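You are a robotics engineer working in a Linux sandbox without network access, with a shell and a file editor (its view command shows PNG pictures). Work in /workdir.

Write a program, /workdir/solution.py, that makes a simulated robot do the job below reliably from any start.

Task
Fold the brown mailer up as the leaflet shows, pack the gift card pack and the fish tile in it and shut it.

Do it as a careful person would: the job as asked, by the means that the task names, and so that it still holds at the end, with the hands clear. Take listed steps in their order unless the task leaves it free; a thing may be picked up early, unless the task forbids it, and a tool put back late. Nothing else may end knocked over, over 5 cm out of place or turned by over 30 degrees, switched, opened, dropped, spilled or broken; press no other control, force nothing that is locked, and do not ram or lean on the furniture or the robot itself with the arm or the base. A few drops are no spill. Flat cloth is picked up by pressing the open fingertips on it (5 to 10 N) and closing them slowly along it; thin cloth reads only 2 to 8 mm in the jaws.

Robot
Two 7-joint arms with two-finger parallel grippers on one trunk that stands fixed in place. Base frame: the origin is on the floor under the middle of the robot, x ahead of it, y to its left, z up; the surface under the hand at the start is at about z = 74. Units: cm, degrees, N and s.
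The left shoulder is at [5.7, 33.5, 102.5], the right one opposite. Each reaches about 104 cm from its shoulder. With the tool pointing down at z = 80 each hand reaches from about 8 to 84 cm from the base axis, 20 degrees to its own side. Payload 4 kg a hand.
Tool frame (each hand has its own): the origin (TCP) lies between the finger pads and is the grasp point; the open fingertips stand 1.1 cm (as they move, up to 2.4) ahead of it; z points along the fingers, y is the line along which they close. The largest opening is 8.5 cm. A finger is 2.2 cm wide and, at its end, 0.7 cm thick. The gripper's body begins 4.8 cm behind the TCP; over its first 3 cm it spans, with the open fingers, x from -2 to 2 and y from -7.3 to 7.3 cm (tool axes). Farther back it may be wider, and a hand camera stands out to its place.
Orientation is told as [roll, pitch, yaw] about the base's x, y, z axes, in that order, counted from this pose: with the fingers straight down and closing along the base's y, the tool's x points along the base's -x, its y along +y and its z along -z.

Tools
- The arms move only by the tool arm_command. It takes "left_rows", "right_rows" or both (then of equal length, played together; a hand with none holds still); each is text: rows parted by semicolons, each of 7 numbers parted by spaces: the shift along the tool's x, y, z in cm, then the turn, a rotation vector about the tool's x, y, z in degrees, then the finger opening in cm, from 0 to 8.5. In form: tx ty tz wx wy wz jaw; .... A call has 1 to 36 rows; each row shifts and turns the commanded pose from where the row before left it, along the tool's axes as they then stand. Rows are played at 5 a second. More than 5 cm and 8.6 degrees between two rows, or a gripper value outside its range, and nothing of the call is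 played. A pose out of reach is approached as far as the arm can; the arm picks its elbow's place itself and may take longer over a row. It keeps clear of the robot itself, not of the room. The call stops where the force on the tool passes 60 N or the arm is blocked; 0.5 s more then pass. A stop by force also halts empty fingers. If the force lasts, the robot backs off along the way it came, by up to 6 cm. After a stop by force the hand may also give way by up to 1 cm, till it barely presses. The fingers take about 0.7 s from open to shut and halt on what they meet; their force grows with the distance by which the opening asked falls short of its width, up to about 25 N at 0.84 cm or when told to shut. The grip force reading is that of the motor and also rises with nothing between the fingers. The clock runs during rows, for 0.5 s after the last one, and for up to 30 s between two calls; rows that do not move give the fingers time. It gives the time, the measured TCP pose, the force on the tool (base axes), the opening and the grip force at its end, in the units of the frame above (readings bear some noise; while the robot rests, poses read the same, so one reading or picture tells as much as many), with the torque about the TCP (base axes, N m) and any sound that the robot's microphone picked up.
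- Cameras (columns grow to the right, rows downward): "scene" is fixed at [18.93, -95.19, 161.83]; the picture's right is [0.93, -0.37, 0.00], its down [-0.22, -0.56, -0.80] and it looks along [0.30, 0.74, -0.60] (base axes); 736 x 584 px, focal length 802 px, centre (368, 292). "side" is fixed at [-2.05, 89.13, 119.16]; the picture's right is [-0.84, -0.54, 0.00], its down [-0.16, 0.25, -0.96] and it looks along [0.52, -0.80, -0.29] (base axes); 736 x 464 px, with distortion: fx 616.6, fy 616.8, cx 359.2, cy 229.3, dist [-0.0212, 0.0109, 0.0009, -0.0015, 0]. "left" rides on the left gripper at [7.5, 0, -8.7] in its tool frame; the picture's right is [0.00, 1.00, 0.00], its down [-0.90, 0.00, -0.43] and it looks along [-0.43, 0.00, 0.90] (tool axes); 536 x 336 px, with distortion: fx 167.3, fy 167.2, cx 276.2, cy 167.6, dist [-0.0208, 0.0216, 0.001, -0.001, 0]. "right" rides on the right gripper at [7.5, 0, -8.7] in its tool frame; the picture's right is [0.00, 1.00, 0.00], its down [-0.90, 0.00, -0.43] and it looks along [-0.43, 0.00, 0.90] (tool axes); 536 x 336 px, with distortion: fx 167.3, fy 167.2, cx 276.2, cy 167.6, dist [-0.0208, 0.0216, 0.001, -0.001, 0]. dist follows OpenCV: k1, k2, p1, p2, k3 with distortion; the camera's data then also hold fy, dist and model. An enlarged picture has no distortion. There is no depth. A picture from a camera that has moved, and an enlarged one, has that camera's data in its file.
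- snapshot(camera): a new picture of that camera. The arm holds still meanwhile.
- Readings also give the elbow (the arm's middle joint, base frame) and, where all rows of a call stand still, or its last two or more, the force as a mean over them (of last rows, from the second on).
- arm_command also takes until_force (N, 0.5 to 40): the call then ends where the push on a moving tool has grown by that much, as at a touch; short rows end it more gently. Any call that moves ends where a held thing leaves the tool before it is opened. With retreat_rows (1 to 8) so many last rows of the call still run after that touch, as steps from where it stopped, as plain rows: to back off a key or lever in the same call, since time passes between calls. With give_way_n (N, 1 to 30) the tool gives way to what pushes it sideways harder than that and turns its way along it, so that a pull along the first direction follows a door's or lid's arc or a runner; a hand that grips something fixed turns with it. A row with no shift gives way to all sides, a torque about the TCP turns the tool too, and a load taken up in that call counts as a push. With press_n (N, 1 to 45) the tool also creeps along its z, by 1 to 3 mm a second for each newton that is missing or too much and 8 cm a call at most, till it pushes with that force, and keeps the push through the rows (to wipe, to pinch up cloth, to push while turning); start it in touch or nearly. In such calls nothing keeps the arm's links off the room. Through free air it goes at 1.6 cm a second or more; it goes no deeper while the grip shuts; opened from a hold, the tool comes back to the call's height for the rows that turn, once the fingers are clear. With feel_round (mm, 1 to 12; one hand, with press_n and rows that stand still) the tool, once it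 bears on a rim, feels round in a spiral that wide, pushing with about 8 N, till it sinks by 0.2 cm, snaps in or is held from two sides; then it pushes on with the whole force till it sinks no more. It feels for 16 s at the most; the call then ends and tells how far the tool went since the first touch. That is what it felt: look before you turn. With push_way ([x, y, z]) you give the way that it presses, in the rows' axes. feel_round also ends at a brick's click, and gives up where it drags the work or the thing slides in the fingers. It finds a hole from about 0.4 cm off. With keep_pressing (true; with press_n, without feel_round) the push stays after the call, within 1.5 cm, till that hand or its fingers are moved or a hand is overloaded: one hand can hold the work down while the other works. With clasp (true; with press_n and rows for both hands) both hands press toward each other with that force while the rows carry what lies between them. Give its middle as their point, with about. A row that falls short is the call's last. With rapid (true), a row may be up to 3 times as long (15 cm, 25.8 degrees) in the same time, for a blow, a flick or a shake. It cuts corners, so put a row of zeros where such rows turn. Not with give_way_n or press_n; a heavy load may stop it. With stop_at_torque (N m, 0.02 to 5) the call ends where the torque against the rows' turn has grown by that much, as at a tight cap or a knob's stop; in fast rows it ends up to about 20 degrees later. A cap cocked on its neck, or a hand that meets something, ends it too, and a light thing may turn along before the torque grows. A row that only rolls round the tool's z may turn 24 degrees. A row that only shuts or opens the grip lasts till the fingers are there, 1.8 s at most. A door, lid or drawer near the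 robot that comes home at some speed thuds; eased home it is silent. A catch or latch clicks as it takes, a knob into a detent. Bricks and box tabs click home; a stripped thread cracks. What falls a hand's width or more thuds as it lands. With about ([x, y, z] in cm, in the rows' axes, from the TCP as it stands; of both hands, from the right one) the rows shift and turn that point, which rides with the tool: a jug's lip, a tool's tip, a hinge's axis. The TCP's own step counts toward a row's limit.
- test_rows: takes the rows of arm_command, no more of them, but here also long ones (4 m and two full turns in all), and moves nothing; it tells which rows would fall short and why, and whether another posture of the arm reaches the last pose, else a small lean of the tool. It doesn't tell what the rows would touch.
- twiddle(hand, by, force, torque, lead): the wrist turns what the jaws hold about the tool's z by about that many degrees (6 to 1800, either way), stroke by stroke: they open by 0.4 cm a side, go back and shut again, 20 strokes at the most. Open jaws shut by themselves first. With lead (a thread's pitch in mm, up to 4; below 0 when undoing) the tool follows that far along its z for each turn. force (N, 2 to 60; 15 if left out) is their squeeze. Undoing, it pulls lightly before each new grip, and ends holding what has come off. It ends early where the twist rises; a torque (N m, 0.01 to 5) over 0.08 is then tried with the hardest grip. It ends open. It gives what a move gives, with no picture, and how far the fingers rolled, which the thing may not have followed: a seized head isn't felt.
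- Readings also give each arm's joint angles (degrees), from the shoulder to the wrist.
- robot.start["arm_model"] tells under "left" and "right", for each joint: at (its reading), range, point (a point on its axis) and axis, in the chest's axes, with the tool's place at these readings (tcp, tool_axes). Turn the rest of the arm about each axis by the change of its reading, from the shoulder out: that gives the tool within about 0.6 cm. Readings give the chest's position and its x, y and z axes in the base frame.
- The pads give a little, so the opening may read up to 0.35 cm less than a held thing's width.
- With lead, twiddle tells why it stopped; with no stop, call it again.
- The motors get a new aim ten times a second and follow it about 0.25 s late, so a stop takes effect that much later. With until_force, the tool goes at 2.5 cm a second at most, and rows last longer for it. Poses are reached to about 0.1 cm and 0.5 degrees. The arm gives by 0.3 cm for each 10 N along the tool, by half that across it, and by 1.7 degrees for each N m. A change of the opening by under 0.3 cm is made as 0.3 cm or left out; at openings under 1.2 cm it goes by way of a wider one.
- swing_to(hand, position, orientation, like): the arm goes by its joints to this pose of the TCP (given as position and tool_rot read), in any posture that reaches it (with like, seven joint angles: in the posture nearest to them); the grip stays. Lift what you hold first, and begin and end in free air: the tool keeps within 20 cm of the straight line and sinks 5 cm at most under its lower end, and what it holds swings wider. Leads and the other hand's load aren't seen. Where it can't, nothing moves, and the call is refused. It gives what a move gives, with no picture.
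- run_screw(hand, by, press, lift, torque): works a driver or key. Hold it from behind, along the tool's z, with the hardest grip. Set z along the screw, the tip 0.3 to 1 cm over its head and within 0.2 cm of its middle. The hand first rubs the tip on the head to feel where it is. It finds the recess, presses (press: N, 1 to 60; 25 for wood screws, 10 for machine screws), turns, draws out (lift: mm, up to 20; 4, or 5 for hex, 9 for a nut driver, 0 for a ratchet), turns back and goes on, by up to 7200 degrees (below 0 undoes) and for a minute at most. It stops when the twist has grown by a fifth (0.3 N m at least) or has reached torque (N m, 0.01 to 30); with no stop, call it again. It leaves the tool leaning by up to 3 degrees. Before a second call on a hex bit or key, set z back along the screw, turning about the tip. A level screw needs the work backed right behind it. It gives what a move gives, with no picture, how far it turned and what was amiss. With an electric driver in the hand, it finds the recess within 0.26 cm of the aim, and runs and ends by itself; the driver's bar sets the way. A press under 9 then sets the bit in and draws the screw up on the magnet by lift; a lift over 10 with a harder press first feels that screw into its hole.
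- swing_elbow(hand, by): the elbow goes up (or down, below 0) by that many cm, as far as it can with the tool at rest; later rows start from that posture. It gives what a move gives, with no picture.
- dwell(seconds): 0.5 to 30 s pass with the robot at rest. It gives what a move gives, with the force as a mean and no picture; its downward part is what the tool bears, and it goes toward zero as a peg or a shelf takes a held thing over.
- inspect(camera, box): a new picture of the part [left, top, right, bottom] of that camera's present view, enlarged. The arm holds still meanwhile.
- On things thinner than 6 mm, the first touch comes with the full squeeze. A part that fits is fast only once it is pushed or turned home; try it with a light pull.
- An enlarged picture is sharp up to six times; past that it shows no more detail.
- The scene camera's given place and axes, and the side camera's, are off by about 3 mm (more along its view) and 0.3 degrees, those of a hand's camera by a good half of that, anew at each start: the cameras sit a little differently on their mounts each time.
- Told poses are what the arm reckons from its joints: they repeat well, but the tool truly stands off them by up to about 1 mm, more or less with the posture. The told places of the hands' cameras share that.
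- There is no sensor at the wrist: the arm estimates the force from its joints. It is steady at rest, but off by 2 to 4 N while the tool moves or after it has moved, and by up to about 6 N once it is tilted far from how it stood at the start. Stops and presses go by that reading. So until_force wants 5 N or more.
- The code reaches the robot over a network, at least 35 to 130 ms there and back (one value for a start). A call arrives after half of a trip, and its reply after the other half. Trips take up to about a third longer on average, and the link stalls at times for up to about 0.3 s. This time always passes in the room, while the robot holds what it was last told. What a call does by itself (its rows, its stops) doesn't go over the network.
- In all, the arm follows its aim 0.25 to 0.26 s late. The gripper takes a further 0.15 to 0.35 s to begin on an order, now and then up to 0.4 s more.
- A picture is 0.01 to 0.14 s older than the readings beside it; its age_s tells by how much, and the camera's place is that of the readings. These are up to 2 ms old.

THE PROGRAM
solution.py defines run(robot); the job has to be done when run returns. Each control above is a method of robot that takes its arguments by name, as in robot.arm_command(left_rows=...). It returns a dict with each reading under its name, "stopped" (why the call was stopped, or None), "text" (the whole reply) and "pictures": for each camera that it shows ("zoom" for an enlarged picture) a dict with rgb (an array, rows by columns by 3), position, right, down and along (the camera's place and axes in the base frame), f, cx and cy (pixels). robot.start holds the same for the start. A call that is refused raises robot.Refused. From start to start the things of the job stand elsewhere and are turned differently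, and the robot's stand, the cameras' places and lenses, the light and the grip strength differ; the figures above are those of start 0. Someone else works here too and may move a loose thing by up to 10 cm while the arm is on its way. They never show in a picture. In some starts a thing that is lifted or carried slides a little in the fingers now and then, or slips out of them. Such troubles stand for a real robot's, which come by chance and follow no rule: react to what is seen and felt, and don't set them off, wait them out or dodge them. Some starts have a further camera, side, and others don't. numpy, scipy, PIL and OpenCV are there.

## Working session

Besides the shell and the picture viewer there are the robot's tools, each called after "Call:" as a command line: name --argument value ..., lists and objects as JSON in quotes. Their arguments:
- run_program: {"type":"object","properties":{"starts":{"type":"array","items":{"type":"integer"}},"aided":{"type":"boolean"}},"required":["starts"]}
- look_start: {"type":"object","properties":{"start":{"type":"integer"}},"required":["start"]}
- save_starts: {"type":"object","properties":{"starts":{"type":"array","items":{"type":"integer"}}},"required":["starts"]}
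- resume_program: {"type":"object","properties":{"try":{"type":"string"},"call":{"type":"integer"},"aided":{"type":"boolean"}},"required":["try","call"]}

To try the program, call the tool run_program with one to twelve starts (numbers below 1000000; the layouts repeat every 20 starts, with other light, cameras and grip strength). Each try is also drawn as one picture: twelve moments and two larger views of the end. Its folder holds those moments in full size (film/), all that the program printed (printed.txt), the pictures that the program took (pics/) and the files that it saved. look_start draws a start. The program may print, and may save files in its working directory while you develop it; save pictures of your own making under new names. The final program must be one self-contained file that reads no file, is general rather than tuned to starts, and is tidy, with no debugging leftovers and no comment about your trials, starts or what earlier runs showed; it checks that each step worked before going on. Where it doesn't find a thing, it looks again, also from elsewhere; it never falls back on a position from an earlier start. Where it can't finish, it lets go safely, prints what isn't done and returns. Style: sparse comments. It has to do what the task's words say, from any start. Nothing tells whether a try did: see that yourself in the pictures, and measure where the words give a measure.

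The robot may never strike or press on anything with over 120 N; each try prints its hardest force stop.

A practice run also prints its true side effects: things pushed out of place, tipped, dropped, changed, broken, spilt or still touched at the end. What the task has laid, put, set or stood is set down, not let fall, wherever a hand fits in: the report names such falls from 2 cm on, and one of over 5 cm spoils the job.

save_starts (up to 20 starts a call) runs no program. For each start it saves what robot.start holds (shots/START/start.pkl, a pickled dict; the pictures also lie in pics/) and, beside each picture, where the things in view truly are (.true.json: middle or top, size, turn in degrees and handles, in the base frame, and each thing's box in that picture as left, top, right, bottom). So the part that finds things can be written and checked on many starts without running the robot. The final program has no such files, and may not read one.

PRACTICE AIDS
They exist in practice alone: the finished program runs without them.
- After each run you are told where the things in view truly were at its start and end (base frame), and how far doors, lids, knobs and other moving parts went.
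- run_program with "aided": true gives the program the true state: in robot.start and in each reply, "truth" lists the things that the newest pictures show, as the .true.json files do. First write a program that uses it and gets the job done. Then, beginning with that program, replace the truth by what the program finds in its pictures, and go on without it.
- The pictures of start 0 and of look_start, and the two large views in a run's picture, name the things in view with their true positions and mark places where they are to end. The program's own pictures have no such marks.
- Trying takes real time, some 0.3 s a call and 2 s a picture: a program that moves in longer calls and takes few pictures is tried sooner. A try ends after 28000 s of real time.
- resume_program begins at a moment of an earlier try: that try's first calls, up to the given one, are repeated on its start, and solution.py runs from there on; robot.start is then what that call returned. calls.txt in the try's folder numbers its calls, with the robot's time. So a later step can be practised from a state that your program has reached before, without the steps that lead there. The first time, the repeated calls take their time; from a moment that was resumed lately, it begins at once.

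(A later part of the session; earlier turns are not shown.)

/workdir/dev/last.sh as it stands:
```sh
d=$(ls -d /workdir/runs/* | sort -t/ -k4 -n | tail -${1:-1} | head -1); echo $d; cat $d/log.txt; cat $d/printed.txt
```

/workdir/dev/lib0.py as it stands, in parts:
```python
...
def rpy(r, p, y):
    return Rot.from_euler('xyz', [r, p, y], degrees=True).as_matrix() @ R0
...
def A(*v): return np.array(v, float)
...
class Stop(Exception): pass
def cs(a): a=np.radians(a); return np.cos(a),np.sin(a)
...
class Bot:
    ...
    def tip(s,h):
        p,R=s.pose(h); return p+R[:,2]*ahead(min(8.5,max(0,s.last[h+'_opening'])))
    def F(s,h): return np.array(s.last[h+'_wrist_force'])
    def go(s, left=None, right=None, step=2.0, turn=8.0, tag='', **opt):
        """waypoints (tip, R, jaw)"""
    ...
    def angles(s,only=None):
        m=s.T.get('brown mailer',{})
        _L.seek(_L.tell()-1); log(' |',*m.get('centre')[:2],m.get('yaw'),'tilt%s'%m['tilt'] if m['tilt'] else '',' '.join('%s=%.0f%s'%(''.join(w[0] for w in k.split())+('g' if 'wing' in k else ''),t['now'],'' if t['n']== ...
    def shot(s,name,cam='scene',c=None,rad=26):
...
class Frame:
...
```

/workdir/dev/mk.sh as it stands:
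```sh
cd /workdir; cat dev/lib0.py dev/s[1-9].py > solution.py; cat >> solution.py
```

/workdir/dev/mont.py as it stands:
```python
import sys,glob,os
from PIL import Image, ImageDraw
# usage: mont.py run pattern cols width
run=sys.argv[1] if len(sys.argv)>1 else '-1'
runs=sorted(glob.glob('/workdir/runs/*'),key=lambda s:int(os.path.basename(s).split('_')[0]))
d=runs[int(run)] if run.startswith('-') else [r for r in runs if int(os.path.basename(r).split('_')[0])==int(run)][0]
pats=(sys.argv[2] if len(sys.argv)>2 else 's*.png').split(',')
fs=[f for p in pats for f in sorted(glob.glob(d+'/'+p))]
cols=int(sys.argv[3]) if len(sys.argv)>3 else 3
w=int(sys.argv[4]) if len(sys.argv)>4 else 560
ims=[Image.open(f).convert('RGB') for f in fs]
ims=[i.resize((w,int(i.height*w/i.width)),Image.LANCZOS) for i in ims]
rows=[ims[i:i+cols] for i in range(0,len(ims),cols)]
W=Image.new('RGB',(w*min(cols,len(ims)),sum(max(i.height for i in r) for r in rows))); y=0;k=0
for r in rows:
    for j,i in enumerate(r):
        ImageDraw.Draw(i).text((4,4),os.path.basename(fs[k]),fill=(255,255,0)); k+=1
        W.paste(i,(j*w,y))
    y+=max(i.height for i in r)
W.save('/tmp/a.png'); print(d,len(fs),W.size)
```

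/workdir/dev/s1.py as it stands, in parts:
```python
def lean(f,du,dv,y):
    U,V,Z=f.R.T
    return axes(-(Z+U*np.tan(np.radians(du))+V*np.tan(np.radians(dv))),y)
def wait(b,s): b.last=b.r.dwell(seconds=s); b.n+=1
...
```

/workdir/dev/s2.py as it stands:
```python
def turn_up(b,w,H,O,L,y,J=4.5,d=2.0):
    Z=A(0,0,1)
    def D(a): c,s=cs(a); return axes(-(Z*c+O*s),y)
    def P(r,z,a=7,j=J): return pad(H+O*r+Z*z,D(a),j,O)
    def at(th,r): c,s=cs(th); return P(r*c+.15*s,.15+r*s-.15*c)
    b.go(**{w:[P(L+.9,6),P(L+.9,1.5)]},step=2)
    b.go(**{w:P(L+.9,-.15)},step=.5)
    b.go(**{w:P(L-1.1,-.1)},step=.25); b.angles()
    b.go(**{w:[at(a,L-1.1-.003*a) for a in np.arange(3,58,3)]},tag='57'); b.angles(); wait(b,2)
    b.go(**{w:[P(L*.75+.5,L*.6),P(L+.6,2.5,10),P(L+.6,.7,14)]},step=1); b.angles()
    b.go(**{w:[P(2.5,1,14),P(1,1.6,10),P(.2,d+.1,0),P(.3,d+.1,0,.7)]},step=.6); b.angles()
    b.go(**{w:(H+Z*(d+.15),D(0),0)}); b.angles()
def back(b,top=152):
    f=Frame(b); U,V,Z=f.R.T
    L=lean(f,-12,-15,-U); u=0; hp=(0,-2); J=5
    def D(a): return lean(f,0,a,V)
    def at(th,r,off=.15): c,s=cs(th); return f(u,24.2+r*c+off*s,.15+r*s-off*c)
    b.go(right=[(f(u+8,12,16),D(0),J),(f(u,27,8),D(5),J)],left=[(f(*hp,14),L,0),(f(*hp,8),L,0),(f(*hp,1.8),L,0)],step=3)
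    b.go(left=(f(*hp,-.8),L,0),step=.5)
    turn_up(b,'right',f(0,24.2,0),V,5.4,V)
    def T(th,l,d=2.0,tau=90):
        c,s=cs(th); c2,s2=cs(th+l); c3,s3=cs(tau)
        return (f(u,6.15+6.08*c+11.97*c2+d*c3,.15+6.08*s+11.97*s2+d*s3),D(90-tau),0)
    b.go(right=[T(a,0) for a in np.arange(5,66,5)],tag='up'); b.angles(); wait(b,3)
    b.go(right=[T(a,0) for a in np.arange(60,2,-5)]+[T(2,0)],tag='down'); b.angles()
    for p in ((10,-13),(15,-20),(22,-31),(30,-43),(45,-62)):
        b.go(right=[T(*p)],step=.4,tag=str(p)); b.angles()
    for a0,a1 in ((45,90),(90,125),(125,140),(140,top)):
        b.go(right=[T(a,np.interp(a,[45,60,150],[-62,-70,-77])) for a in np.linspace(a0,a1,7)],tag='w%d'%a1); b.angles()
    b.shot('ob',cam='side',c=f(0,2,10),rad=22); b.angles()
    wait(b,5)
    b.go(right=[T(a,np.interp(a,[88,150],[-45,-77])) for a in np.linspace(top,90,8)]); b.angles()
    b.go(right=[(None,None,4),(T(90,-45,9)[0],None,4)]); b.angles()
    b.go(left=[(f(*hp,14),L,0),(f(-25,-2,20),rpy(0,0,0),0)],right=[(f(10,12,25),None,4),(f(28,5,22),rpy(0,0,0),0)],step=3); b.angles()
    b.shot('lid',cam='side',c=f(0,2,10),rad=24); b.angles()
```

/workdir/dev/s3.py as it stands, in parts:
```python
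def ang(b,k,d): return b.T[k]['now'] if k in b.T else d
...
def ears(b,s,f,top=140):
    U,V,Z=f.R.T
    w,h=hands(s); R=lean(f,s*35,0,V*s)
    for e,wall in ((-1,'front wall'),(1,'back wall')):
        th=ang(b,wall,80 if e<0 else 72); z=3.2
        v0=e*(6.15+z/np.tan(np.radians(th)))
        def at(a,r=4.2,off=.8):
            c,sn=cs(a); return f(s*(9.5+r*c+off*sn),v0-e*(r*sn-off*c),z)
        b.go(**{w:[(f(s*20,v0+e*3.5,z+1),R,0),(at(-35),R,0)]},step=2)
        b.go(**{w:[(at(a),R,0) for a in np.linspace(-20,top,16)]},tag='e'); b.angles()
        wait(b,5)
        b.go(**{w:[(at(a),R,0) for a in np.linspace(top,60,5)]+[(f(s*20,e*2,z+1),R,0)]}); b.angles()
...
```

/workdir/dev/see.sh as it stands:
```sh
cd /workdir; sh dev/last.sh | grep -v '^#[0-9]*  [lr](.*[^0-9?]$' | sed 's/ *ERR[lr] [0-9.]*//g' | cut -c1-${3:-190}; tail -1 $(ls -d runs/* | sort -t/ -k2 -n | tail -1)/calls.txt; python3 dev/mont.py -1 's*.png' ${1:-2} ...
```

Call:
resume_program --try "021_start19" --call 15 --aided true

```text
start 19: the program ran to its end; ended at 142 s after 44 calls; force stops 0; side effects: none; picture: runs/035_start19/film.png
truly, at the start (base frame, cm): brown mailer middle [42.6, 3.7, 74.1], turned -90.0 degrees; gift card pack middle [72.9, -19.5, 74.8], turned 13.0 degrees; brown mailer inside top [43.0, 3.7, 74.3], turned -90.0 degrees; fish tile middle [68.4, 24.0, 74.8], turned 93.0 degrees; brown mailer right back ear middle [51.7, -8.6, 74.1], turned to 0.0 degrees (shut 90.0, open 0.0); brown mailer right inner wall middle [42.5, -16.0, 74.1], turned to 0.0 degrees (shut 90.0, open 0.0); brown mailer right wall top middle [42.6, -12.6, 74.1], turned to 0.0 degrees (shut 90.0, open 0.0); brown mailer left inner wall middle [42.7, 23.3, 74.1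], turned to 0.0 degrees (shut 90.0, open 0.0); brown mailer left back ear middle [51.8, 15.8, 74.1], turned to 0.0 degrees (shut 90.0, open 0.0); brown mailer left wall top middle [42.7, 19.9, 74.1], turned to 0.0 degrees (shut 90.0, open 0.0); brown mailer right outer wall middle [42.6, -9.2, 74.1], turned to 0.0 degrees (shut 90.0, open 0.0); brown mailer left outer wall middle [42.7, 16.6, 74.1], turned to 0.0 degrees (shut 90.0, open 0.0); brown mailer right lid wing middle [61.0, -7.4, 74.1], turned to 0.0 degrees (shut 90.0, open 0.0); brown mailer left lid wing middle [61.1, 14.5, 74.1], turned to 0.0 degrees (shut 90.0, open 0.0); brown mailer left front ear middle [33.6, 15.9, 74.1], turned to -0.0 degrees (shut 90.0, open 0.0); brown mailer back wall middle [51.9, 3.6, 74.1], turned to -0.0 degrees (shut 90.0, open 0.0)
truly, at the end (base frame, cm): brown mailer middle [37.5, -11.1, 74.2], turned -100.0 degrees; gift card pack middle [51.7, -50.0, 74.8], turned 90.0 degrees; brown mailer inside top [37.9, -11.2, 74.3], turned -100.0 degrees; fish tile middle [51.9, 48.0, 74.8], turned 90.0 degrees; brown mailer left inner wall middle [41.1, 8.2, 74.3], turned to -0.0 degrees (shut 90.0, open 0.0); brown mailer left wall top middle [40.5, 4.9, 74.2], turned to -0.1 degrees (shut 90.0, open 0.0); brown mailer left front ear middle [32.9, 2.1, 77.0], turned to -13.2 degrees (shut 90.0, open 0.0); brown mailer left outer wall middle [39.9, 1.6, 74.2], turned to 0.6 degrees (shut 90.0, open 0.0); brown mailer right inner wall middle [34.0, -30.4, 74.2], turned to -0.0 degrees (shut 90.0, open 0.0); brown mailer right wall top middle [34.6, -27.2, 74.2], turned to -0.0 degrees (shut 90.0, open 0.0); brown mailer left back ear middle [48.7, -0.7, 74.2], turned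 to 0.6 degrees (shut 90.0, open 0.0); brown mailer right back ear middle [44.3, -24.8, 74.2], turned to 0.4 degrees (shut 90.0, open 0.0); brown mailer right outer wall middle [35.2, -23.8, 74.2], turned to 0.5 degrees (shut 90.0, open 0.0); brown mailer right front ear middle [28.5, -21.8, 77.0], turned to -13.2 degrees (shut 90.0, open 0.0); brown mailer right lid wing middle [53.6, -25.2, 74.2], turned to 0.2 degrees (shut 90.0, open 0.0); brown mailer front wall middle [31.3, -10.0, 77.2], turned to 86.8 degrees (shut 90.0, open 0.0)
truly, parts that move: brown mailer right back ear turns from 90 (shut) to 0 (open) degrees: 0 at the start, 0 to 0.4 on the way, 0.4 at the end; brown mailer right inner wall turns from 90 (shut) to 0 (open) degrees: 0 at the start, 0 to 0 on the way, -0 at the end; brown mailer right wall top turns from 90 (shut) to 0 (open) degrees: 0 at the start, 0 to 0 on the way, -0 at the end; brown mailer left inner wall turns from 90 (shut) to 0 (open) degrees: 0 at the start, 0 to 0 on the way, -0 at the end; brown mailer left back ear turns from 90 (shut) to 0 (open) degrees: 0 at the start, 0 to 0.6 on the way, 0.6 at the end; brown mailer left wall top turns from 90 (shut) to 0 (open) degrees: 0 at the start, -0.1 to 0 on the way, -0.1 at the end; brown mailer right outer wall turns from 90 (shut) to 0 (open) degrees: 0 at the start, 0 to 0.6 on the way, 0.5 at the end; brown mailer left outer wall turns from 90 (shut) to 0 (open) degrees: 0 at the start, 0 to 0.9 on the way, 0.6 at the end
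```

```bash
sh /workdir/dev/see.sh 3 450 200
```

```text
/workdir/runs/035_start19
#4 grip r(72.91 -19.55 74.34) F(-0 -1 -0) o5.53  
#5 put r(51.98 -50.00 74.66) F(0 2 1) o5.53  
#9 grip l(68.56 24.09 74.54) F(1 0 -0) o5.39  
#10 put l(52.10 47.95 74.63) F(1 1 -1) o5.39  
#15  r(31.37 -12.29 86.09) F(-0 0 1) o3.01   | 38.3 -11.1 -100.0  fw=87 lfe=-13 rfe=-13
#17  l(36.62 -10.67 74.51) F(-2 7 24)
#18  r(66.09 -16.14 75.68) F(0 1 1) o4.48
#19  r(66.17 -16.17 74.27) F(-0 -0 7) o4.51
#20  r(64.82 -16.08 74.31) F(11 -2 2) o4.65 | 38.0 -11.2 -100.0  fw=87 lfe=-13 low=1 rfe=-13
#21 57 r(63.55 -16.00 78.37) F(17 -4 4) o4.72 | 37.4 -11.2 -100.0  fw=87 lbe=1 lfe=-13 low=1 l=9 rfe=-13 row=1 tf=15
#23  r(65.84 -16.12 75.15) F(0 1 1) o4.48 | 37.4 -11.2 -100.0  fw=87 lbe=1 lfe=-13 low=1 rfe=-13 row=1 tf=1
#24  r(62.09 -15.45 76.04) F(-1 1 1) o0.63 | 37.4 -11.2 -100.0  fw=87 lbe=1 lfe=-13 low=1 rfe=-13 row=1 tf=1
#25  r(62.13 -15.49 76.07) F(-1 1 1) | 37.4 -11.2 -100.0  fw=87 lbe=1 lfe=-13 low=1 rfe=-13 row=1 tf=1
#26 up r(51.83 -13.59 92.49) F(-0 1 1) | 37.4 -11.2 -100.0  fw=87 lbe=1 lfe=-13 low=1 rfe=-13 row=1 tf=1?
#28 down r(62.11 -15.42 76.66) F(-1 0 2) | 37.5 -11.2 -100.0  fw=87 lbe=1 lfe=-13 low=1 rfe=-13 row=1 tf=1
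#29 (10, -13) r(61.93 -15.42 76.51) F(-0 0 3) | 37.5 -11.2 -100.0  fw=87 lbe=1 lfe=-13 low=1 rfe=-13 row=1 tf=1
#30 (15, -20) r(61.89 -15.45 76.54) F(0 0 2) | 37.5 -11.2 -100.0  fw=87 lbe=1 lfe=-13 low=1 rfe=-13 row=1 tf=1
#31 (22, -31) r(61.61 -15.34 76.44) F(0 1 2) | 37.5 -11.2 -100.0  fw=87 lbe=1 lfe=-13 low=1 rfe=-13 row=1 tf=1
#32 (30, -43) r(61.03 -15.29 76.35) F(1 0 1) | 37.5 -11.2 -100.0  fw=87 lbe=1 lfe=-13 low=1 rfe=-13 row=1 tf=1
#33 (45, -62) r(59.81 -15.02 76.74) F(1 -0 1) | 37.5 -11.2 -100.0  fw=87 lbe=1 lfe=-13 low=1 rfe=-13 row=1 tf=1
#34 w90 r(55.54 -14.24 85.76) F(0 0 1) | 37.5 -11.2 -100.0  fw=87 lbe=1 lfe=-13 low=1 rfe=-13 row=1 tf=1
#35 w125 r(48.45 -12.92 90.18) F(1 0 2) | 37.5 -11.2 -100.0  fw=87 lbe=1 lfe=-13 low=1 rfe=-13 row=1 tf=1?
#36 w140 r(44.95 -12.25 90.70) F(1 1 1) | 37.5 -11.3 -100.0  fw=87 lbe=1 lfe=-13 low=1 rfe=-13 row=1 tf=1?
#37 w152 r(42.14 -11.73 90.41) F(0 1 1) | 37.5 -11.3 -100.0  fw=87 lbe=1 lfe=-13 low=1 rfe=-13 row=1 tf=1? | 37.5 -11.3 -100.0  fw=87 lbe=1 lfe=-13 low=1 rfe=-13 row=1 tf=1?
#41  r(52.83 -13.63 90.53) F(-0 1 2) | 37.5 -11.3 -100.0  fw=87 lbe=1 lfe=-13 low=1 rfe=-13 row=1 tf=1?
#42  r(52.72 -13.66 97.55) F(-0 0 1) o3.99 | 37.5 -11.3 -100.0  fw=87 lbe=1 lfe=-13 low=1 rfe=-13 row=1 tf=1?
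#43  l(40.90 14.01 94.02) F(0 -1 -0) r(38.25 -39.57 95.94) F(-0 1 2)   | 37.5 -11.1 -100.0  fw=87 lbe=1 lfe=-13 low=1 rfe=-13 row=0 tf=1? | 37.5 -11.1 -100.0  fw=87 lbe=1 lfe=-13 low=1 rfe=-13 row=0 t
59 142.3 s inspect
/workdir/runs/035_start19 3 (1350, 357)
```

View /tmp/a.png

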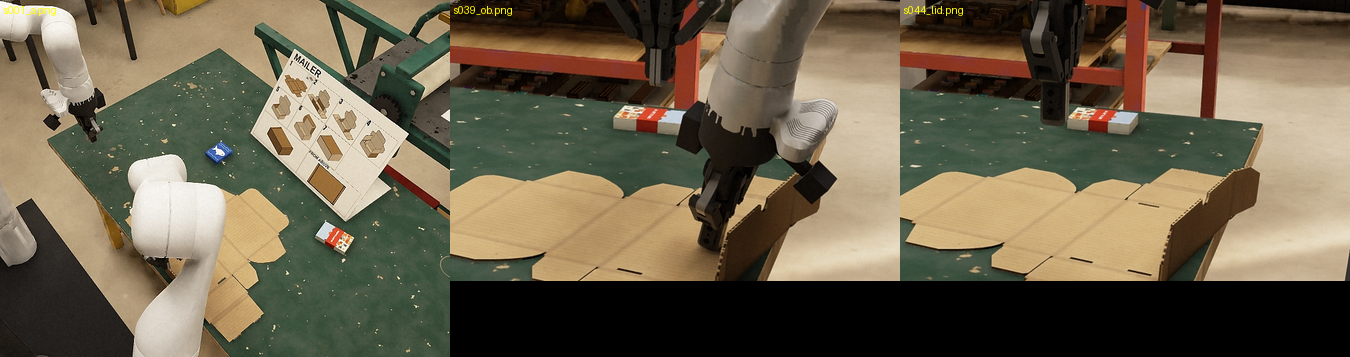

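```bash
cd /workdir; python3 - <<'EOF'
s=open('dev/s2.py').read()
s='''def press(b,h,p,R,N=34):
    Z=A(0,0,1)
    b.go(**{h:[(p+Z*8,R,0),(p+Z*1.8,R,0)]},step=3); F0=b.F(h)[2]; z=-.4
    for k in range(3):
        b.go(**{h:(p+Z*z,R,0)},step=.5,tag='press'); e=N-(b.F(h)[2]-F0)
        if abs(e)<4: break
        z-=np.clip(e/28,-.5,.6)
'''+s
a=s.index("    b.go(right=[(f(u+8"); e=s.index("    def T(")
s=s[:a]+'''    L2=lean(f,-25,-32,-U*.8+V*.6)
    b.go(right=[(f(u+12,16,16),D(0),J),(f(u,27,8),D(5),J)],left=[(f(-4,8,16),L2,0)],step=3)
    press(b,'left',f(0,14,0),L2)
    turn_up(b,'right',f(0,24.2,0),V,5.4,V)
    b.go(left=[(f(0,14,5),L2,0),(f(0,6,12),L,0),(f(*hp,12),L,0)],step=2); press(b,'left',f(*hp,0),L)
'''+s[e:]
s=s.replace("    b.go(**{w:(H+Z*(d+.15),D(0),0)}); b.angles()\n","    b.go(**{w:(H+Z*(d+.15),D(0),0)}); b.angles()\n    if b.last[w+'_opening']<.15: raise Stop('empty')\n")
open('dev/s2.py','w').write(s)
EOF
sh dev/mk.sh <<'EOF'
def main(b): back(b)
EOF
```

```text
(no output)
```

Call:
resume_program --try "035_start19" --call 30 --aided true

```text
start 19: the program ran to its end; ended at 151 s after 36 calls; force stops 0; side effects: none; picture: runs/036_start19/film.png
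truly, at the start (base frame, cm): brown mailer middle [42.6, 3.7, 74.1], turned -90.0 degrees; gift card pack middle [72.9, -19.5, 74.8], turned 13.0 degrees; brown mailer inside top [43.0, 3.7, 74.3], turned -90.0 degrees; fish tile middle [68.4, 24.0, 74.8], turned 93.0 degrees; brown mailer right back ear middle [51.7, -8.6, 74.1], turned to 0.0 degrees (shut 90.0, open 0.0); brown mailer right inner wall middle [42.5, -16.0, 74.1], turned to 0.0 degrees (shut 90.0, open 0.0); brown mailer right wall top middle [42.6, -12.6, 74.1], turned to 0.0 degrees (shut 90.0, open 0.0); brown mailer left inner wall middle [42.7, 23.3, 74.1], turned to 0.0 degrees (shut 90.0, open 0.0); brown mailer left back ear middle [51.8, 15.8, 74.1], turned to 0.0 degrees (shut 90.0, open 0.0); brown mailer left wall top middle [42.7, 19.9, 74.1], turned to 0.0 degrees (shut 90.0, open 0.0); brown mailer right outer wall middle [42.6, -9.2, 74.1], turned to 0.0 degrees (shut 90.0, open 0.0); brown mailer left outer wall middle [42.7, 16.6, 74.1], turned to 0.0 degrees (shut 90.0, open 0.0); brown mailer right lid wing middle [61.0, -7.4, 74.1], turned to 0.0 degrees (shut 90.0, open 0.0); brown mailer left lid wing middle [61.1, 14.5, 74.1], turned to 0.0 degrees (shut 90.0, open 0.0); brown mailer left front ear middle [33.6, 15.9, 74.1], turned to -0.0 degrees (shut 90.0, open 0.0); brown mailer back wall middle [51.9, 3.6, 74.1], turned to -0.0 degrees (shut 90.0, open 0.0)
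truly, at the end (base frame, cm): brown mailer middle [37.7, -11.4, 74.1], turned -99.0 degrees; gift card pack middle [51.7, -50.0, 74.8], turned 90.0 degrees; brown mailer inside top [38.1, -11.5, 74.3], turned -99.0 degrees; fish tile middle [51.9, 48.0, 74.8], turned 90.0 degrees; brown mailer left inner wall middle [40.8, 8.0, 74.2], turned to -0.0 degrees (shut 90.0, open 0.0); brown mailer left wall top middle [40.3, 4.7, 74.2], turned to -0.0 degrees (shut 90.0, open 0.0); brown mailer left front ear middle [32.8, 1.7, 77.0], turned to -13.2 degrees (shut 90.0, open 0.0); brown mailer left outer wall middle [39.8, 1.3, 74.2], turned to 0.5 degrees (shut 90.0, open 0.0); brown mailer right inner wall middle [34.6, -30.8, 74.2], turned to 0.0 degrees (shut 90.0, open 0.0); brown mailer right lid wing middle [51.3, -24.7, 80.7], turned to 0.3 degrees (shut 90.0, open 0.0); brown mailer left lid wing middle [54.8, -3.0, 80.7], turned to 0.4 degrees (shut 90.0, open 0.0); brown mailer left back ear middle [48.5, -0.7, 74.9], turned to 0.2 degrees (shut 90.0, open 0.0); brown mailer right wall top middle [35.1, -27.5, 74.2], turned to -0.0 degrees (shut 90.0, open 0.0); brown mailer right back ear middle [44.6, -24.9, 74.9], turned to 0.4 degrees (shut 90.0, open 0.0); brown mailer right outer wall middle [35.7, -24.1, 74.2], turned to 0.3 degrees (shut 90.0, open 0.0); brown mailer right front ear middle [28.9, -22.3, 77.0], turned to -13.2 degrees (shut 90.0, open 0.0)
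truly, parts that move: brown mailer right back ear turns from 90 (shut) to 0 (open) degrees: 0 at the start, 0 to 0.4 on the way, 0.4 at the end; brown mailer right inner wall turns from 90 (shut) to 0 (open) degrees: 0 at the start, 0 to 0 on the way, 0 at the end; brown mailer right wall top turns from 90 (shut) to 0 (open) degrees: 0 at the start, 0 to 0 on the way, -0 at the end; brown mailer left inner wall turns from 90 (shut) to 0 (open) degrees: 0 at the start, 0 to 0 on the way, -0 at the end; brown mailer left back ear turns from 90 (shut) to 0 (open) degrees: 0 at the start, 0 to 0.2 on the way, 0.2 at the end; brown mailer left wall top turns from 90 (shut) to 0 (open) degrees: 0 at the start, 0 to 0 on the way, -0 at the end; brown mailer right outer wall turns from 90 (shut) to 0 (open) degrees: 0 at the start, 0 to 0.4 on the way, 0.3 at the end; brown mailer left outer wall turns from 90 (shut) to 0 (open) degrees: 0 at the start, 0 to 0.6 on the way, 0.5 at the end
```

```bash
sh /workdir/dev/see.sh 3 450 200
```

```text
/workdir/runs/036_start19
#3 press l(52.29 -13.68 74.89) F(-4 5 18)
#4 press l(52.28 -13.68 74.88) F(-6 8 26)
#5 press l(52.28 -13.69 74.88) F(-7 10 30)
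#6  r(66.03 -16.01 75.61) F(-1 0 3) o4.48
#7  r(66.19 -16.06 74.23) F(-0 -0 6) o4.51
#8  r(65.19 -16.01 74.44) F(18 -1 2) o4.72 | 38.4 -11.2 -100.0  fw=87 lfe=-13? rfe=-13? tf=2
#9 57 r(63.18 -15.67 78.48) F(12 -2 9) o4.65 | 38.4 -11.2 -101.0  fw=87 lfe=-13? rfe=-13? tf=51
#11  r(65.73 -15.96 75.12) F(0 -0 2) o4.48 | 38.4 -11.2 -101.0  fw=87 lfe=-13? rfe=-13? tf=26
#12  r(62.02 -15.38 76.02) F(2 -0 2) o0.73 | 38.4 -11.2 -101.0  fw=87 lfe=-13? llwg=0 rfe=-13? tf=89
#13  r(62.19 -15.42 76.04) F(4 0 2) o0.32 | 38.4 -11.2 -101.0  fw=87 lfe=-13? llwg=0 rfe=-13? tf=90
#16 press l(36.47 -10.80 74.51) F(-2 6 18)  
#17 press l(36.47 -10.81 74.50) F(-4 9 30)
#18 up r(51.77 -13.60 92.34) F(2 -2 -2) o0.28 | 38.2 -11.4 -100.0  bw=59 fw=87 lfe=-13 llwg=0 l=9 rfe=-13 tf=22
#20 down r(62.07 -15.30 76.68) F(2 1 3) o0.32 | 38.2 -11.5 -100.0  bw=3 fw=87 lfe=-13 l=-1 rfe=-13 tf=88
#21 (10, -13) r(62.08 -15.31 76.45) F(3 2 4) o0.32 | 38.2 -11.5 -100.0  bw=2 fw=87 lfe=-13 l=-1 rfe=-13 tf=89
#22 (15, -20) r(62.07 -15.33 76.57) F(5 2 4) o0.32 | 38.2 -11.5 -100.0  bw=2 fw=87 lfe=-13 l=-1 rfe=-13 tf=89
#23 (22, -31) r(62.04 -15.33 76.58) F(9 0 3) o0.32 | 38.2 -11.5 -100.0  bw=2 fw=87 lfe=-13 l=-1 rfe=-13 tf=89
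#24 (30, -43) r(61.95 -15.37 76.72) F(15 -1 3) o0.32 | 38.2 -11.5 -100.0  bw=3 fw=87 lfe=-13 l=-1 rfe=-13 tf=90
#25 (45, -62) r(61.24 -15.45 77.38) F(21 -3 4) o0.32 | 37.6 -11.5 -100.0  bw=5 fw=87 lfe=-13 low=1 l=-1 rfe=-13 tf=89
#26 w90 r(55.94 -14.54 86.07) F(6 -5 6) o0.32 | 37.5 -11.5 -100.0  fw=87 lfe=-13 low=1 l=57 rfe=-13 tf=34
#27 w125 r(48.59 -13.23 90.21) F(2 -6 4) o0.32 | 37.5 -11.5 -100.0  bw=21 fw=87 lfe=-13 low=1 l=72 rfe=-13 tf=-2
#28 w140 r(45.00 -12.60 90.64) F(1 -5 4) o0.32 | 37.6 -11.5 -99.0  bw=32 fw=87 lfe=-13 low=1 l=76 rfe=-13 tf=-18
#29 w152 r(42.14 -12.13 90.44) F(1 -6 2) o0.32 | 37.6 -11.5 -99.0  bw=42 fw=87 lfe=-13 low=1 l=79 rfe=-13 tf=-30 | 37.6 -11.5 -99.0  bw=42 fw=87 lfe=-13 low=1 l=79 rfe=-13 tf=-30
#33  r(52.62 -13.72 90.23) F(-3 -2 -0) o0.32 | 37.7 -11.5 -99.0  bw=27 fw=87 lfe=-13 low=1 l=46 rfe=-13 tf=17
#34  r(52.69 -13.68 97.56) F(0 1 1) o3.99 | 37.7 -11.5 -99.0  bw=14 fw=87 lfe=-13 low=1 l=42 rfe=-13 tf=5
#35  l(40.92 13.88 93.92) F(1 0 -1) r(38.39 -39.59 95.93) F(-0 1 2)   | 37.7 -11.4 -99.0  bw=14? fw=87? lfe=-13 low=0 l=42? rfe=-13 tf=5? | 37.7 -11.4 -99.0  bw=14? fw=87? lfe=-13 low=0 l=42? rfe=-13 
66 151.2 s inspect
/workdir/runs/036_start19 2 (900, 281)
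```

View /tmp/a.png

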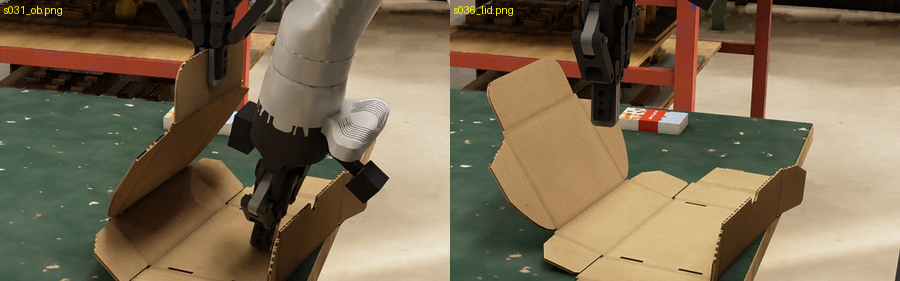

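```bash
cd /workdir; python3 - <<'EOF'
s=open('dev/s2.py').read()
s=s.replace("L=lean(f,-12,-15,-U); u=0; hp=(0,-2); J=5","L=lean(f,-10,-30,-U); u=0; hp=(0,0); J=5")
a=s.index("    b.go(right=[T(a,0) for a in np.arange(5,66,5)]")
s=s[:a]+'''    b.go(right=[T(a,0,tau=max(90,a+5)) for a in np.arange(5,106,5)],tag='up'); b.angles(); wait(b,3)
    b.go(right=[T(a,0,tau=max(90,a+5)) for a in np.arange(100,62,-5)],tag='down')
    b.go(right=[(None,None,3),(T(65,0,7.5)[0],None,3)]); b.angles()
    def E(l,side=10): return lean(f,side,l,V)
    b.go(right=[(f(0,20,24),E(5),0),(f(0,20,15.5),E(15),0),(f(0,14,16),E(20),0),(f(0,8.5,17),E(25),0)],tag='top'); b.angles()
    b.go(right=[(f(0,10,13),E(38),0),(f(0,10,8),E(45),0),(f(0,9,4),E(48),0)],tag='dn'); b.angles()
    def at(th,r=4.5,off=.75): c,s=cs(th); return f(u,6.15+r*c+off*s,.15+r*s-off*c)
    for a0,a1 in ((75,100),(100,125),(125,140),(140,150),(150,top)):
        b.go(right=[(at(a),E(48),0) for a in np.linspace(a0,a1,5)],tag='w%d'%a1); b.angles()
    b.shot('ob',cam='side',c=f(0,2,10),rad=24); b.angles()
    wait(b,5)
    b.go(right=[(at(a),E(48),0) for a in np.linspace(top,80,7)]); b.angles()
    b.go(right=[(f(0,11,3),E(55),0),(f(26,11,3),E(55),0)]); b.angles()
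    b.go(left=[(f(*hp,14),L,0),(f(-25,-2,20),rpy(0,0,0),0)],right=[(f(28,8,12),E(20),0),(f(28,2,20),E(0),0)],step=3); b.angles()
    b.shot('lid',cam='side',c=f(0,2,10),rad=24); b.angles()
'''
s=s.replace("def back(b,top=152)","def back(b,top=158)")
open('dev/s2.py','w').write(s)
EOF
sh dev/mk.sh <<'EOF'
def main(b): back(b)
EOF
```

```text
(no output)
```

Call:
resume_program --try "035_start19" --call 30 --aided true

```text
start 19: the program ran to its end; ended at 156 s after 36 calls; force stops 0; side effects: none; picture: runs/037_start19/film.png
truly, at the start (base frame, cm): brown mailer middle [42.6, 3.7, 74.1], turned -90.0 degrees; gift card pack middle [72.9, -19.5, 74.8], turned 13.0 degrees; brown mailer inside top [43.0, 3.7, 74.3], turned -90.0 degrees; fish tile middle [68.4, 24.0, 74.8], turned 93.0 degrees; brown mailer right back ear middle [51.7, -8.6, 74.1], turned to 0.0 degrees (shut 90.0, open 0.0); brown mailer right inner wall middle [42.5, -16.0, 74.1], turned to 0.0 degrees (shut 90.0, open 0.0); brown mailer right wall top middle [42.6, -12.6, 74.1], turned to 0.0 degrees (shut 90.0, open 0.0); brown mailer left inner wall middle [42.7, 23.3, 74.1], turned to 0.0 degrees (shut 90.0, open 0.0); brown mailer left back ear middle [51.8, 15.8, 74.1], turned to 0.0 degrees (shut 90.0, open 0.0); brown mailer left wall top middle [42.7, 19.9, 74.1], turned to 0.0 degrees (shut 90.0, open 0.0); brown mailer right outer wall middle [42.6, -9.2, 74.1], turned to 0.0 degrees (shut 90.0, open 0.0); brown mailer left outer wall middle [42.7, 16.6, 74.1], turned to 0.0 degrees (shut 90.0, open 0.0); brown mailer right lid wing middle [61.0, -7.4, 74.1], turned to 0.0 degrees (shut 90.0, open 0.0); brown mailer left lid wing middle [61.1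, 14.5, 74.1], turned to 0.0 degrees (shut 90.0, open 0.0); brown mailer left front ear middle [33.6, 15.9, 74.1], turned to -0.0 degrees (shut 90.0, open 0.0); brown mailer back wall middle [51.9, 3.6, 74.1], turned to -0.0 degrees (shut 90.0, open 0.0)
truly, at the end (base frame, cm): brown mailer middle [38.2, -11.3, 74.2], turned -100.0 degrees; gift card pack middle [51.7, -50.0, 74.8], turned 90.0 degrees; brown mailer inside top [38.6, -11.4, 74.3], turned -100.0 degrees; fish tile middle [51.9, 48.0, 74.8], turned 90.0 degrees; brown mailer left inner wall middle [41.7, 8.0, 74.2], turned to -0.0 degrees (shut 90.0, open 0.0); brown mailer right inner wall middle [34.8, -30.6, 74.2], turned to -0.0 degrees (shut 90.0, open 0.0); brown mailer left front ear middle [33.5, 1.9, 77.0], turned to -13.2 degrees (shut 90.0, open 0.0); brown mailer left wall top middle [41.1, 4.8, 74.2], turned to -0.0 degrees (shut 90.0, open 0.0); brown mailer right wall top middle [35.4, -27.3, 74.2], turned to -0.0 degrees (shut 90.0, open 0.0); brown mailer left outer wall middle [40.5, 1.4, 74.2], turned to 0.1 degrees (shut 90.0, open 0.0); brown mailer right front ear middle [29.3, -22.1, 77.0], turned to -13.2 degrees (shut 90.0, open 0.0); brown mailer right outer wall middle [36.0, -24.0, 74.2], turned to 0.1 degrees (shut 90.0, open 0.0); brown mailer left back ear middle [49.1, -0.8, 75.3], turned to 0.2 degrees (shut 90.0, open 0.0); brown mailer right back ear middle [44.8, -24.9, 75.3], turned to 0.4 degrees (shut 90.0, open 0.0); brown mailer right lid wing middle [53.6, -25.1, 78.5], turned to -1.5 degrees (shut 90.0, open 0.0); brown mailer left lid wing middle [57.4, -3.5, 78.6], turned to 0.4 degrees (shut 90.0, open 0.0)
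truly, parts that move: brown mailer right back ear turns from 90 (shut) to 0 (open) degrees: 0 at the start, 0 to 0.4 on the way, 0.4 at the end; brown mailer right inner wall turns from 90 (shut) to 0 (open) degrees: 0 at the start, 0 to 0 on the way, -0 at the end; brown mailer right wall top turns from 90 (shut) to 0 (open) degrees: 0 at the start, 0 to 0 on the way, -0 at the end; brown mailer left inner wall turns from 90 (shut) to 0 (open) degrees: 0 at the start, 0 to 0 on the way, -0 at the end; brown mailer left back ear turns from 90 (shut) to 0 (open) degrees: 0 at the start, 0 to 0.2 on the way, 0.2 at the end; brown mailer left wall top turns from 90 (shut) to 0 (open) degrees: 0 at the start, 0 to 0 on the way, -0 at the end; brown mailer right outer wall turns from 90 (shut) to 0 (open) degrees: 0 at the start, 0 to 0.2 on the way, 0.1 at the end; brown mailer left outer wall turns from 90 (shut) to 0 (open) degrees: 0 at the start, 0 to 0.1 on the way, 0.1 at the end
```

```bash
sh /workdir/dev/see.sh 3 450 200 | tail -n +12
```

```text
#16 press l(38.44 -11.15 74.75) F(-5 8 23)
#17 press l(38.43 -11.15 74.75) F(-6 9 29)
#18 press l(38.44 -11.15 74.75) F(-6 10 32)
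#19 up r(39.08 -11.30 93.37) F(3 -2 -3) o0.28 | 38.2 -11.3 -100.0  bw=101 fw=87 lfe=-13 l=6 rfe=-13 tf=3
#21 down r(51.84 -13.55 92.42) F(-2 -0 1) o0.28
#22  r(51.93 -13.48 97.85) F(-1 0 1) o3.01 | 38.3 -11.3 -100.0  bw=49 fw=87 lfe=-13 l=1 rfe=-13 tf=24
#23 top r(46.70 -12.62 91.02) F(2 -2 5) | 38.3 -11.3 -100.0  bw=64 fw=87 lfe=-13 l=6 rfe=-13 tf=114
#24 dn r(47.08 -12.71 77.86) F(0 -0 2) | 38.3 -11.3 -100.0  bw=21 fw=87 lfe=-13 l=-3 rfe=-13 tf=67
#25 w100 r(44.32 -12.22 78.60) F(2 -1 1) | 38.3 -11.3 -100.0  bw=28 fw=87 lfe=-13 l=-2 rfe=-13 tf=67
#26 w125 r(42.40 -11.91 78.18) F(0 -2 2) | 38.3 -11.3 -100.0  bw=29 fw=87 lfe=-13 l=-2 rfe=-13 tf=67?
#27 w140 r(41.41 -11.74 77.48) F(0 -1 1) | 38.3 -11.3 -100.0  bw=29 fw=87 lfe=-13 l=-2 rfe=-13 tf=67?
#28 w150 r(40.81 -11.58 76.91) F(1 -2 3) | 38.3 -11.3 -100.0  bw=29 fw=87 lfe=-13 l=-2 rfe=-13 tf=67?
#29 w158 r(40.48 -11.53 76.46) F(1 -2 2) | 38.3 -11.4 -100.0  bw=27 fw=87 lfe=-13 l=-2 rfe=-13 tf=67? | 38.3 -11.4 -100.0  bw=27 fw=87 lfe=-13 l=-2 rfe=-13 tf=67?
#33  r(45.78 -12.48 78.33) F(-1 -2 3) | 38.3 -11.4 -100.0  bw=24 fw=87 lfe=-13 l=-2 rfe=-13 tf=65
#34  r(44.54 -38.69 76.93) F(-0 -0 0) | 38.3 -11.4 -100.0  bw=21 fw=87 lfe=-13 l=-2? rfe=-13 rlwg=-2 tf=65?
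#35  l(40.79 13.92 94.02) F(1 0 -0) r(35.45 -39.09 93.88) F(-0 -0 1)   | 38.2 -11.3 -100.0  bw=21? fw=87? lfe=-13 l=-2? rfe=-13 rlwg=-2 tf=65? | 38.2 -11.3 -100.0  bw=21? fw=87? lfe=-13 l=-2? rfe=-13 
66 156.1 s inspect
/workdir/runs/037_start19 2 (900, 281)
```

View /tmp/a.png

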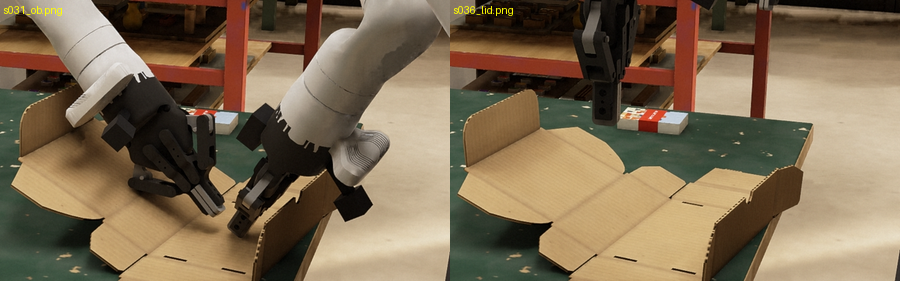

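```bash
cd /workdir; python3 - <<'EOF'
s=open('dev/s2.py').read()
a=s.index("    b.go(right=[(f(0,20,24)"); e=s.index("    def at(th,r=4.5,off=.75)")
s=s[:a]+'''    b.go(right=[(f(0,22,25),E(0,10),0),(f(0,24,20),E(10,20),0),(f(0,23,9),E(20,25),0),(f(0,19,7),E(30,25),0)],tag='top'); b.angles()
    b.go(right=[(f(0,15,6),E(38,20),0),(f(0,11,4.5),E(46,12),0),(f(0,9,4),E(48),0)],tag='dn'); b.angles()
'''+s[e:]
open('dev/s2.py','w').write(s)
EOF
sh dev/mk.sh <<'EOF'
def main(b): back(b)
EOF
```

```text
(no output)
```

Call:
resume_program --try "035_start19" --call 30 --aided true

```text
start 19: the program ran to its end; ended at 156 s after 36 calls; force stops 0; side effects: none; picture: runs/038_start19/film.png
truly, at the start (base frame, cm): brown mailer middle [42.6, 3.7, 74.1], turned -90.0 degrees; gift card pack middle [72.9, -19.5, 74.8], turned 13.0 degrees; brown mailer inside top [43.0, 3.7, 74.3], turned -90.0 degrees; fish tile middle [68.4, 24.0, 74.8], turned 93.0 degrees; brown mailer right back ear middle [51.7, -8.6, 74.1], turned to 0.0 degrees (shut 90.0, open 0.0); brown mailer right inner wall middle [42.5, -16.0, 74.1], turned to 0.0 degrees (shut 90.0, open 0.0); brown mailer right wall top middle [42.6, -12.6, 74.1], turned to 0.0 degrees (shut 90.0, open 0.0); brown mailer left inner wall middle [42.7, 23.3, 74.1], turned to 0.0 degrees (shut 90.0, open 0.0); brown mailer left back ear middle [51.8, 15.8, 74.1], turned to 0.0 degrees (shut 90.0, open 0.0); brown mailer left wall top middle [42.7, 19.9, 74.1], turned to 0.0 degrees (shut 90.0, open 0.0); brown mailer right outer wall middle [42.6, -9.2, 74.1], turned to 0.0 degrees (shut 90.0, open 0.0); brown mailer left outer wall middle [42.7, 16.6, 74.1], turned to 0.0 degrees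 (shut 90.0, open 0.0); brown mailer right lid wing middle [61.0, -7.4, 74.1], turned to 0.0 degrees (shut 90.0, open 0.0); brown mailer left lid wing middle [61.1, 14.5, 74.1], turned to 0.0 degrees (shut 90.0, open 0.0); brown mailer left front ear middle [33.6, 15.9, 74.1], turned to -0.0 degrees (shut 90.0, open 0.0); brown mailer back wall middle [51.9, 3.6, 74.1], turned to -0.0 degrees (shut 90.0, open 0.0)
truly, at the end (base frame, cm): brown mailer middle [38.2, -11.4, 74.1], turned -100.0 degrees; gift card pack middle [51.7, -50.0, 74.8], turned 90.0 degrees; brown mailer inside top [38.6, -11.5, 74.3], turned -100.0 degrees; fish tile middle [51.9, 48.0, 74.8], turned 90.0 degrees; brown mailer left lid wing middle [50.5, -2.4, 85.4], turned to 0.4 degrees (shut 90.0, open 0.0); brown mailer right lid wing middle [46.7, -24.0, 85.4], turned to 0.3 degrees (shut 90.0, open 0.0); brown mailer left inner wall middle [41.6, 7.9, 74.2], turned to -0.0 degrees (shut 90.0, open 0.0); brown mailer right inner wall middle [34.8, -30.7, 74.2], turned to -0.0 degrees (shut 90.0, open 0.0); brown mailer left front ear middle [33.5, 1.8, 77.0], turned to -13.2 degrees (shut 90.0, open 0.0); brown mailer left wall top middle [41.0, 4.6, 74.2], turned to -0.0 degrees (shut 90.0, open 0.0); brown mailer left back ear middle [47.1, -0.5, 77.0], turned to -0.8 degrees (shut 90.0, open 0.0); brown mailer right wall top middle [35.4, -27.4, 74.2], turned to -0.0 degrees (shut 90.0, open 0.0); brown mailer right back ear middle [42.8, -24.6, 77.0], turned to -0.8 degrees (shut 90.0, open 0.0); brown mailer left outer wall middle [40.4, 1.3, 74.2], turned to 0.0 degrees (shut 90.0, open 0.0); brown mailer right front ear middle [29.3, -22.2, 77.0], turned to -13.2 degrees (shut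 90.0, open 0.0); brown mailer right outer wall middle [36.0, -24.1, 74.2], turned to 0.0 degrees (shut 90.0, open 0.0)
truly, parts that move: brown mailer right back ear turns from 90 (shut) to 0 (open) degrees: 0 at the start, -10.6 to 0.4 on the way, -0.8 at the end; brown mailer right inner wall turns from 90 (shut) to 0 (open) degrees: 0 at the start, 0 to 0 on the way, -0 at the end; brown mailer right wall top turns from 90 (shut) to 0 (open) degrees: 0 at the start, 0 to 0 on the way, -0 at the end; brown mailer left inner wall turns from 90 (shut) to 0 (open) degrees: 0 at the start, 0 to 0 on the way, -0 at the end; brown mailer left back ear turns from 90 (shut) to 0 (open) degrees: 0 at the start, -10.6 to 0.2 on the way, -0.8 at the end; brown mailer left wall top turns from 90 (shut) to 0 (open) degrees: 0 at the start, 0 to 0 on the way, -0 at the end; brown mailer right outer wall turns from 90 (shut) to 0 (open) degrees: 0 at the start, 0 to 0.2 on the way, 0 at the end; brown mailer left outer wall turns from 90 (shut) to 0 (open) degrees: 0 at the start, 0 to 0.1 on the way, 0 at the end
```

```bash
sh /workdir/dev/see.sh 3 450 200 | tail -n +17
```

```text
#22  r(51.95 -13.49 97.85) F(-0 -0 0) o3.01 | 38.2 -11.4 -100.0  bw=49 fw=87 lfe=-13 l=1 rfe=-13 tf=24
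#23 top r(56.98 -14.42 80.87) F(1 0 2) | 38.2 -11.4 -100.0  bw=52 fw=87 lfe=-13 l=1 rfe=-13 tf=25
#24 dn r(47.11 -12.73 77.86) F(2 -1 1) | 38.2 -11.4 -100.0  bw=69 fw=87 lfe=-13 l=2 rfe=-13 tf=25
#25 w100 r(44.38 -12.25 78.63) F(4 -2 1) | 38.2 -11.4 -100.0  bw=94 fw=87 lfe=-13 l=1 rfe=-13 tf=25
#26 w125 r(42.50 -11.90 78.19) F(3 -3 2) | 38.2 -11.4 -100.0  bw=118 fw=87 lfe=-13 l=0 rfe=-13 tf=25
#27 w140 r(41.93 -11.81 77.87) F(10 -4 9) | 38.2 -11.4 -100.0  bw=125 fw=87 lfe=-13 l=-12 rfe=-13 tf=25
#28 w150 r(41.46 -11.72 77.48) F(11 -5 13) | 38.2 -11.4 -100.0  bw=134 fw=87 lfe=-13 l=-26 rfe=-13 tf=25
#29 w158 r(41.22 -11.70 77.25) F(12 -5 17) | 38.2 -11.4 -100.0  bw=138 fw=87 lbe=-6 lfe=-13 l=-33 rbe=-6 rfe=-13 tf=25 | 38.2 -11.4 -100.0  bw=138 fw=87 lbe=-7 lfe=-13 l=-34 rbe=-7 rfe=-13 tf=25
#33  r(45.79 -12.48 78.25) F(-1 -1 3) | 38.2 -11.4 -100.0  bw=86 fw=87 lbe=-1 lfe=-13 l=-17 rbe=-1 rfe=-13 tf=25
#34  r(44.49 -38.71 76.87) F(-0 -1 0) | 38.2 -11.5 -100.0  bw=77 fw=87 lbe=-1 lfe=-13 l=-17 rbe=-1 rfe=-13 tf=25?
#35  l(40.83 13.84 94.03) F(0 1 -1) r(35.39 -39.09 93.91) F(1 0 1)   | 38.2 -11.4 -100.0  bw=77? fw=87? lbe=-1 lfe=-13 l=-17? rbe=-1 rfe=-13 tf=25? | 38.2 -11.4 -100.0  bw=77? fw=87? lbe=-1 lfe=-13 l=
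66 156.5 s inspect
/workdir/runs/038_start19 2 (900, 281)
```

View /tmp/a.png

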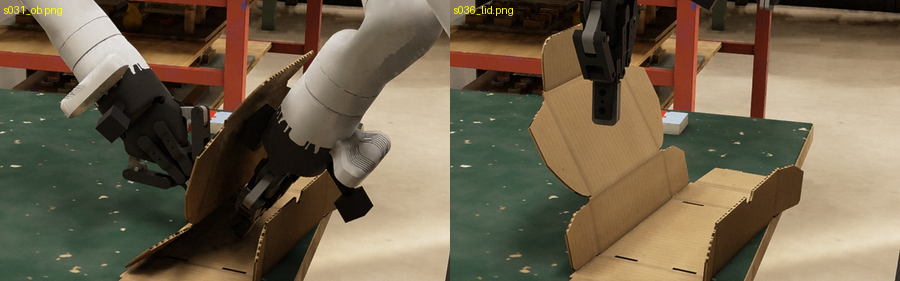

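```bash
cd /workdir; python3 - <<'EOF'
s=open('dev/s2.py').read()
a=s.index("    def at(th,r=4.5,off=.75)"); e=s.index("    b.go(right=[(f(0,11,3),E(55)")
s=s[:a]+'''    def at(th,r=4.6): c,s=cs(th); return f(u,6.15+r*c,.15+r*s)
    b.go(right=[(at(a),E(48),0) for a in np.linspace(70,150,14)],tag='w'); b.angles(); a=150
    for k in range(5):
        q=f.R.T@(b.tip('right')-f.c); th=np.degrees(np.arctan2(q[2]-.15,q[1]-6.15))+3.3
        if th>top-1.5: break
        a+=min(8,(top-th)*1.3); b.go(right=(at(a),E(48),0),step=.3,tag='w%d %d'%(a,th)); b.angles()
    b.shot('ob',cam='side',c=f(0,2,10),rad=24)
    wait(b,5)
    b.go(right=[(at(a),E(48),0) for a in np.linspace(a,75,9)]); b.angles()
'''+s[e:]
s=s.replace("def back(b,top=158)","def back(b,top=155)").replace("L=lean(f,-10,-30,-U); u=0; hp=(0,0)","L=lean(f,-10,-27,-U); u=0; hp=(0,-.3)")
open('dev/s2.py','w').write(s)
s=open('dev/s3.py').read()
s+='''
def grab(b,h,f,th=87):
    s=1 if h=='right' else -1; V=f.R[:,1]
    def at(f,r,th=th): c,n=cs(th); return f(s*(4.2+r*.36),-6.15-r*c,.15+r*n)
    def D(f): return lean(f,s*20,0,f.R[:,1]*s)
    b.go(**{h:[(at(f,14),D(f),3),(at(f,2.2),D(f),3),(at(f,2.2,90),D(f),.7)]},step=2); b.go(**{h:(None,None,0)},tag='grab')
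    return lambda f,r=2.2,j=0:(at(f,r,90),D(f),j)
def allears(b,x=46,y=0,yaw=-90):
    f0=Frame(b); g=grab(b,'right',f0)
    b.go(right=[g(Frame(c=f0.c*(1-t)+t*A(x,y,0),yaw=f0.yaw*(1-t)+t*yaw)) for t in np.linspace(0,1,6)[1:]],left=(A(42,34,92),rpy(0,0,45),0)); b.angles()
    f=Frame(c=A(x,y,0),yaw=yaw); V=f.R[:,1]
    b.go(left=(f(-22,-6,12),lean(f,-30,0,-V),0)); ears(b,-1,f)
    b.go(left=(f(-20,-4,15),None,0),right=[g(f,2.2,3),g(f,14,3),(f(22,-6,14),lean(f,30,0,V),0)]); b.angles()
    g=grab(b,'left',f); ears(b,1,f)
    b.go(right=(f(22,-4,14),None,0),left=[g(f,2.2,3),g(f,14,3),(f(-22,-6,14),None,0)]); b.angles()
'''
s=s.replace("ang(b,wall,80 if e<0 else 72)","88").replace("(at(-35),R,0)]","(at(-50),R,0)]").replace("np.linspace(-20,top,16)","np.linspace(-40,top,18)").replace("f(s*20,v0+e*3.5,z+1)","f(s*20,v0+e*4.5,z+1)").replace("top=140","top=143")
open('dev/s3.py','w').write(s)
EOF
sh dev/mk.sh <<'EOF'
def main(b):
    back(b); allears(b); b.shot('ears',c=A(46,0,80),rad=24); b.angles()
EOF
```

```text
(no output)
```

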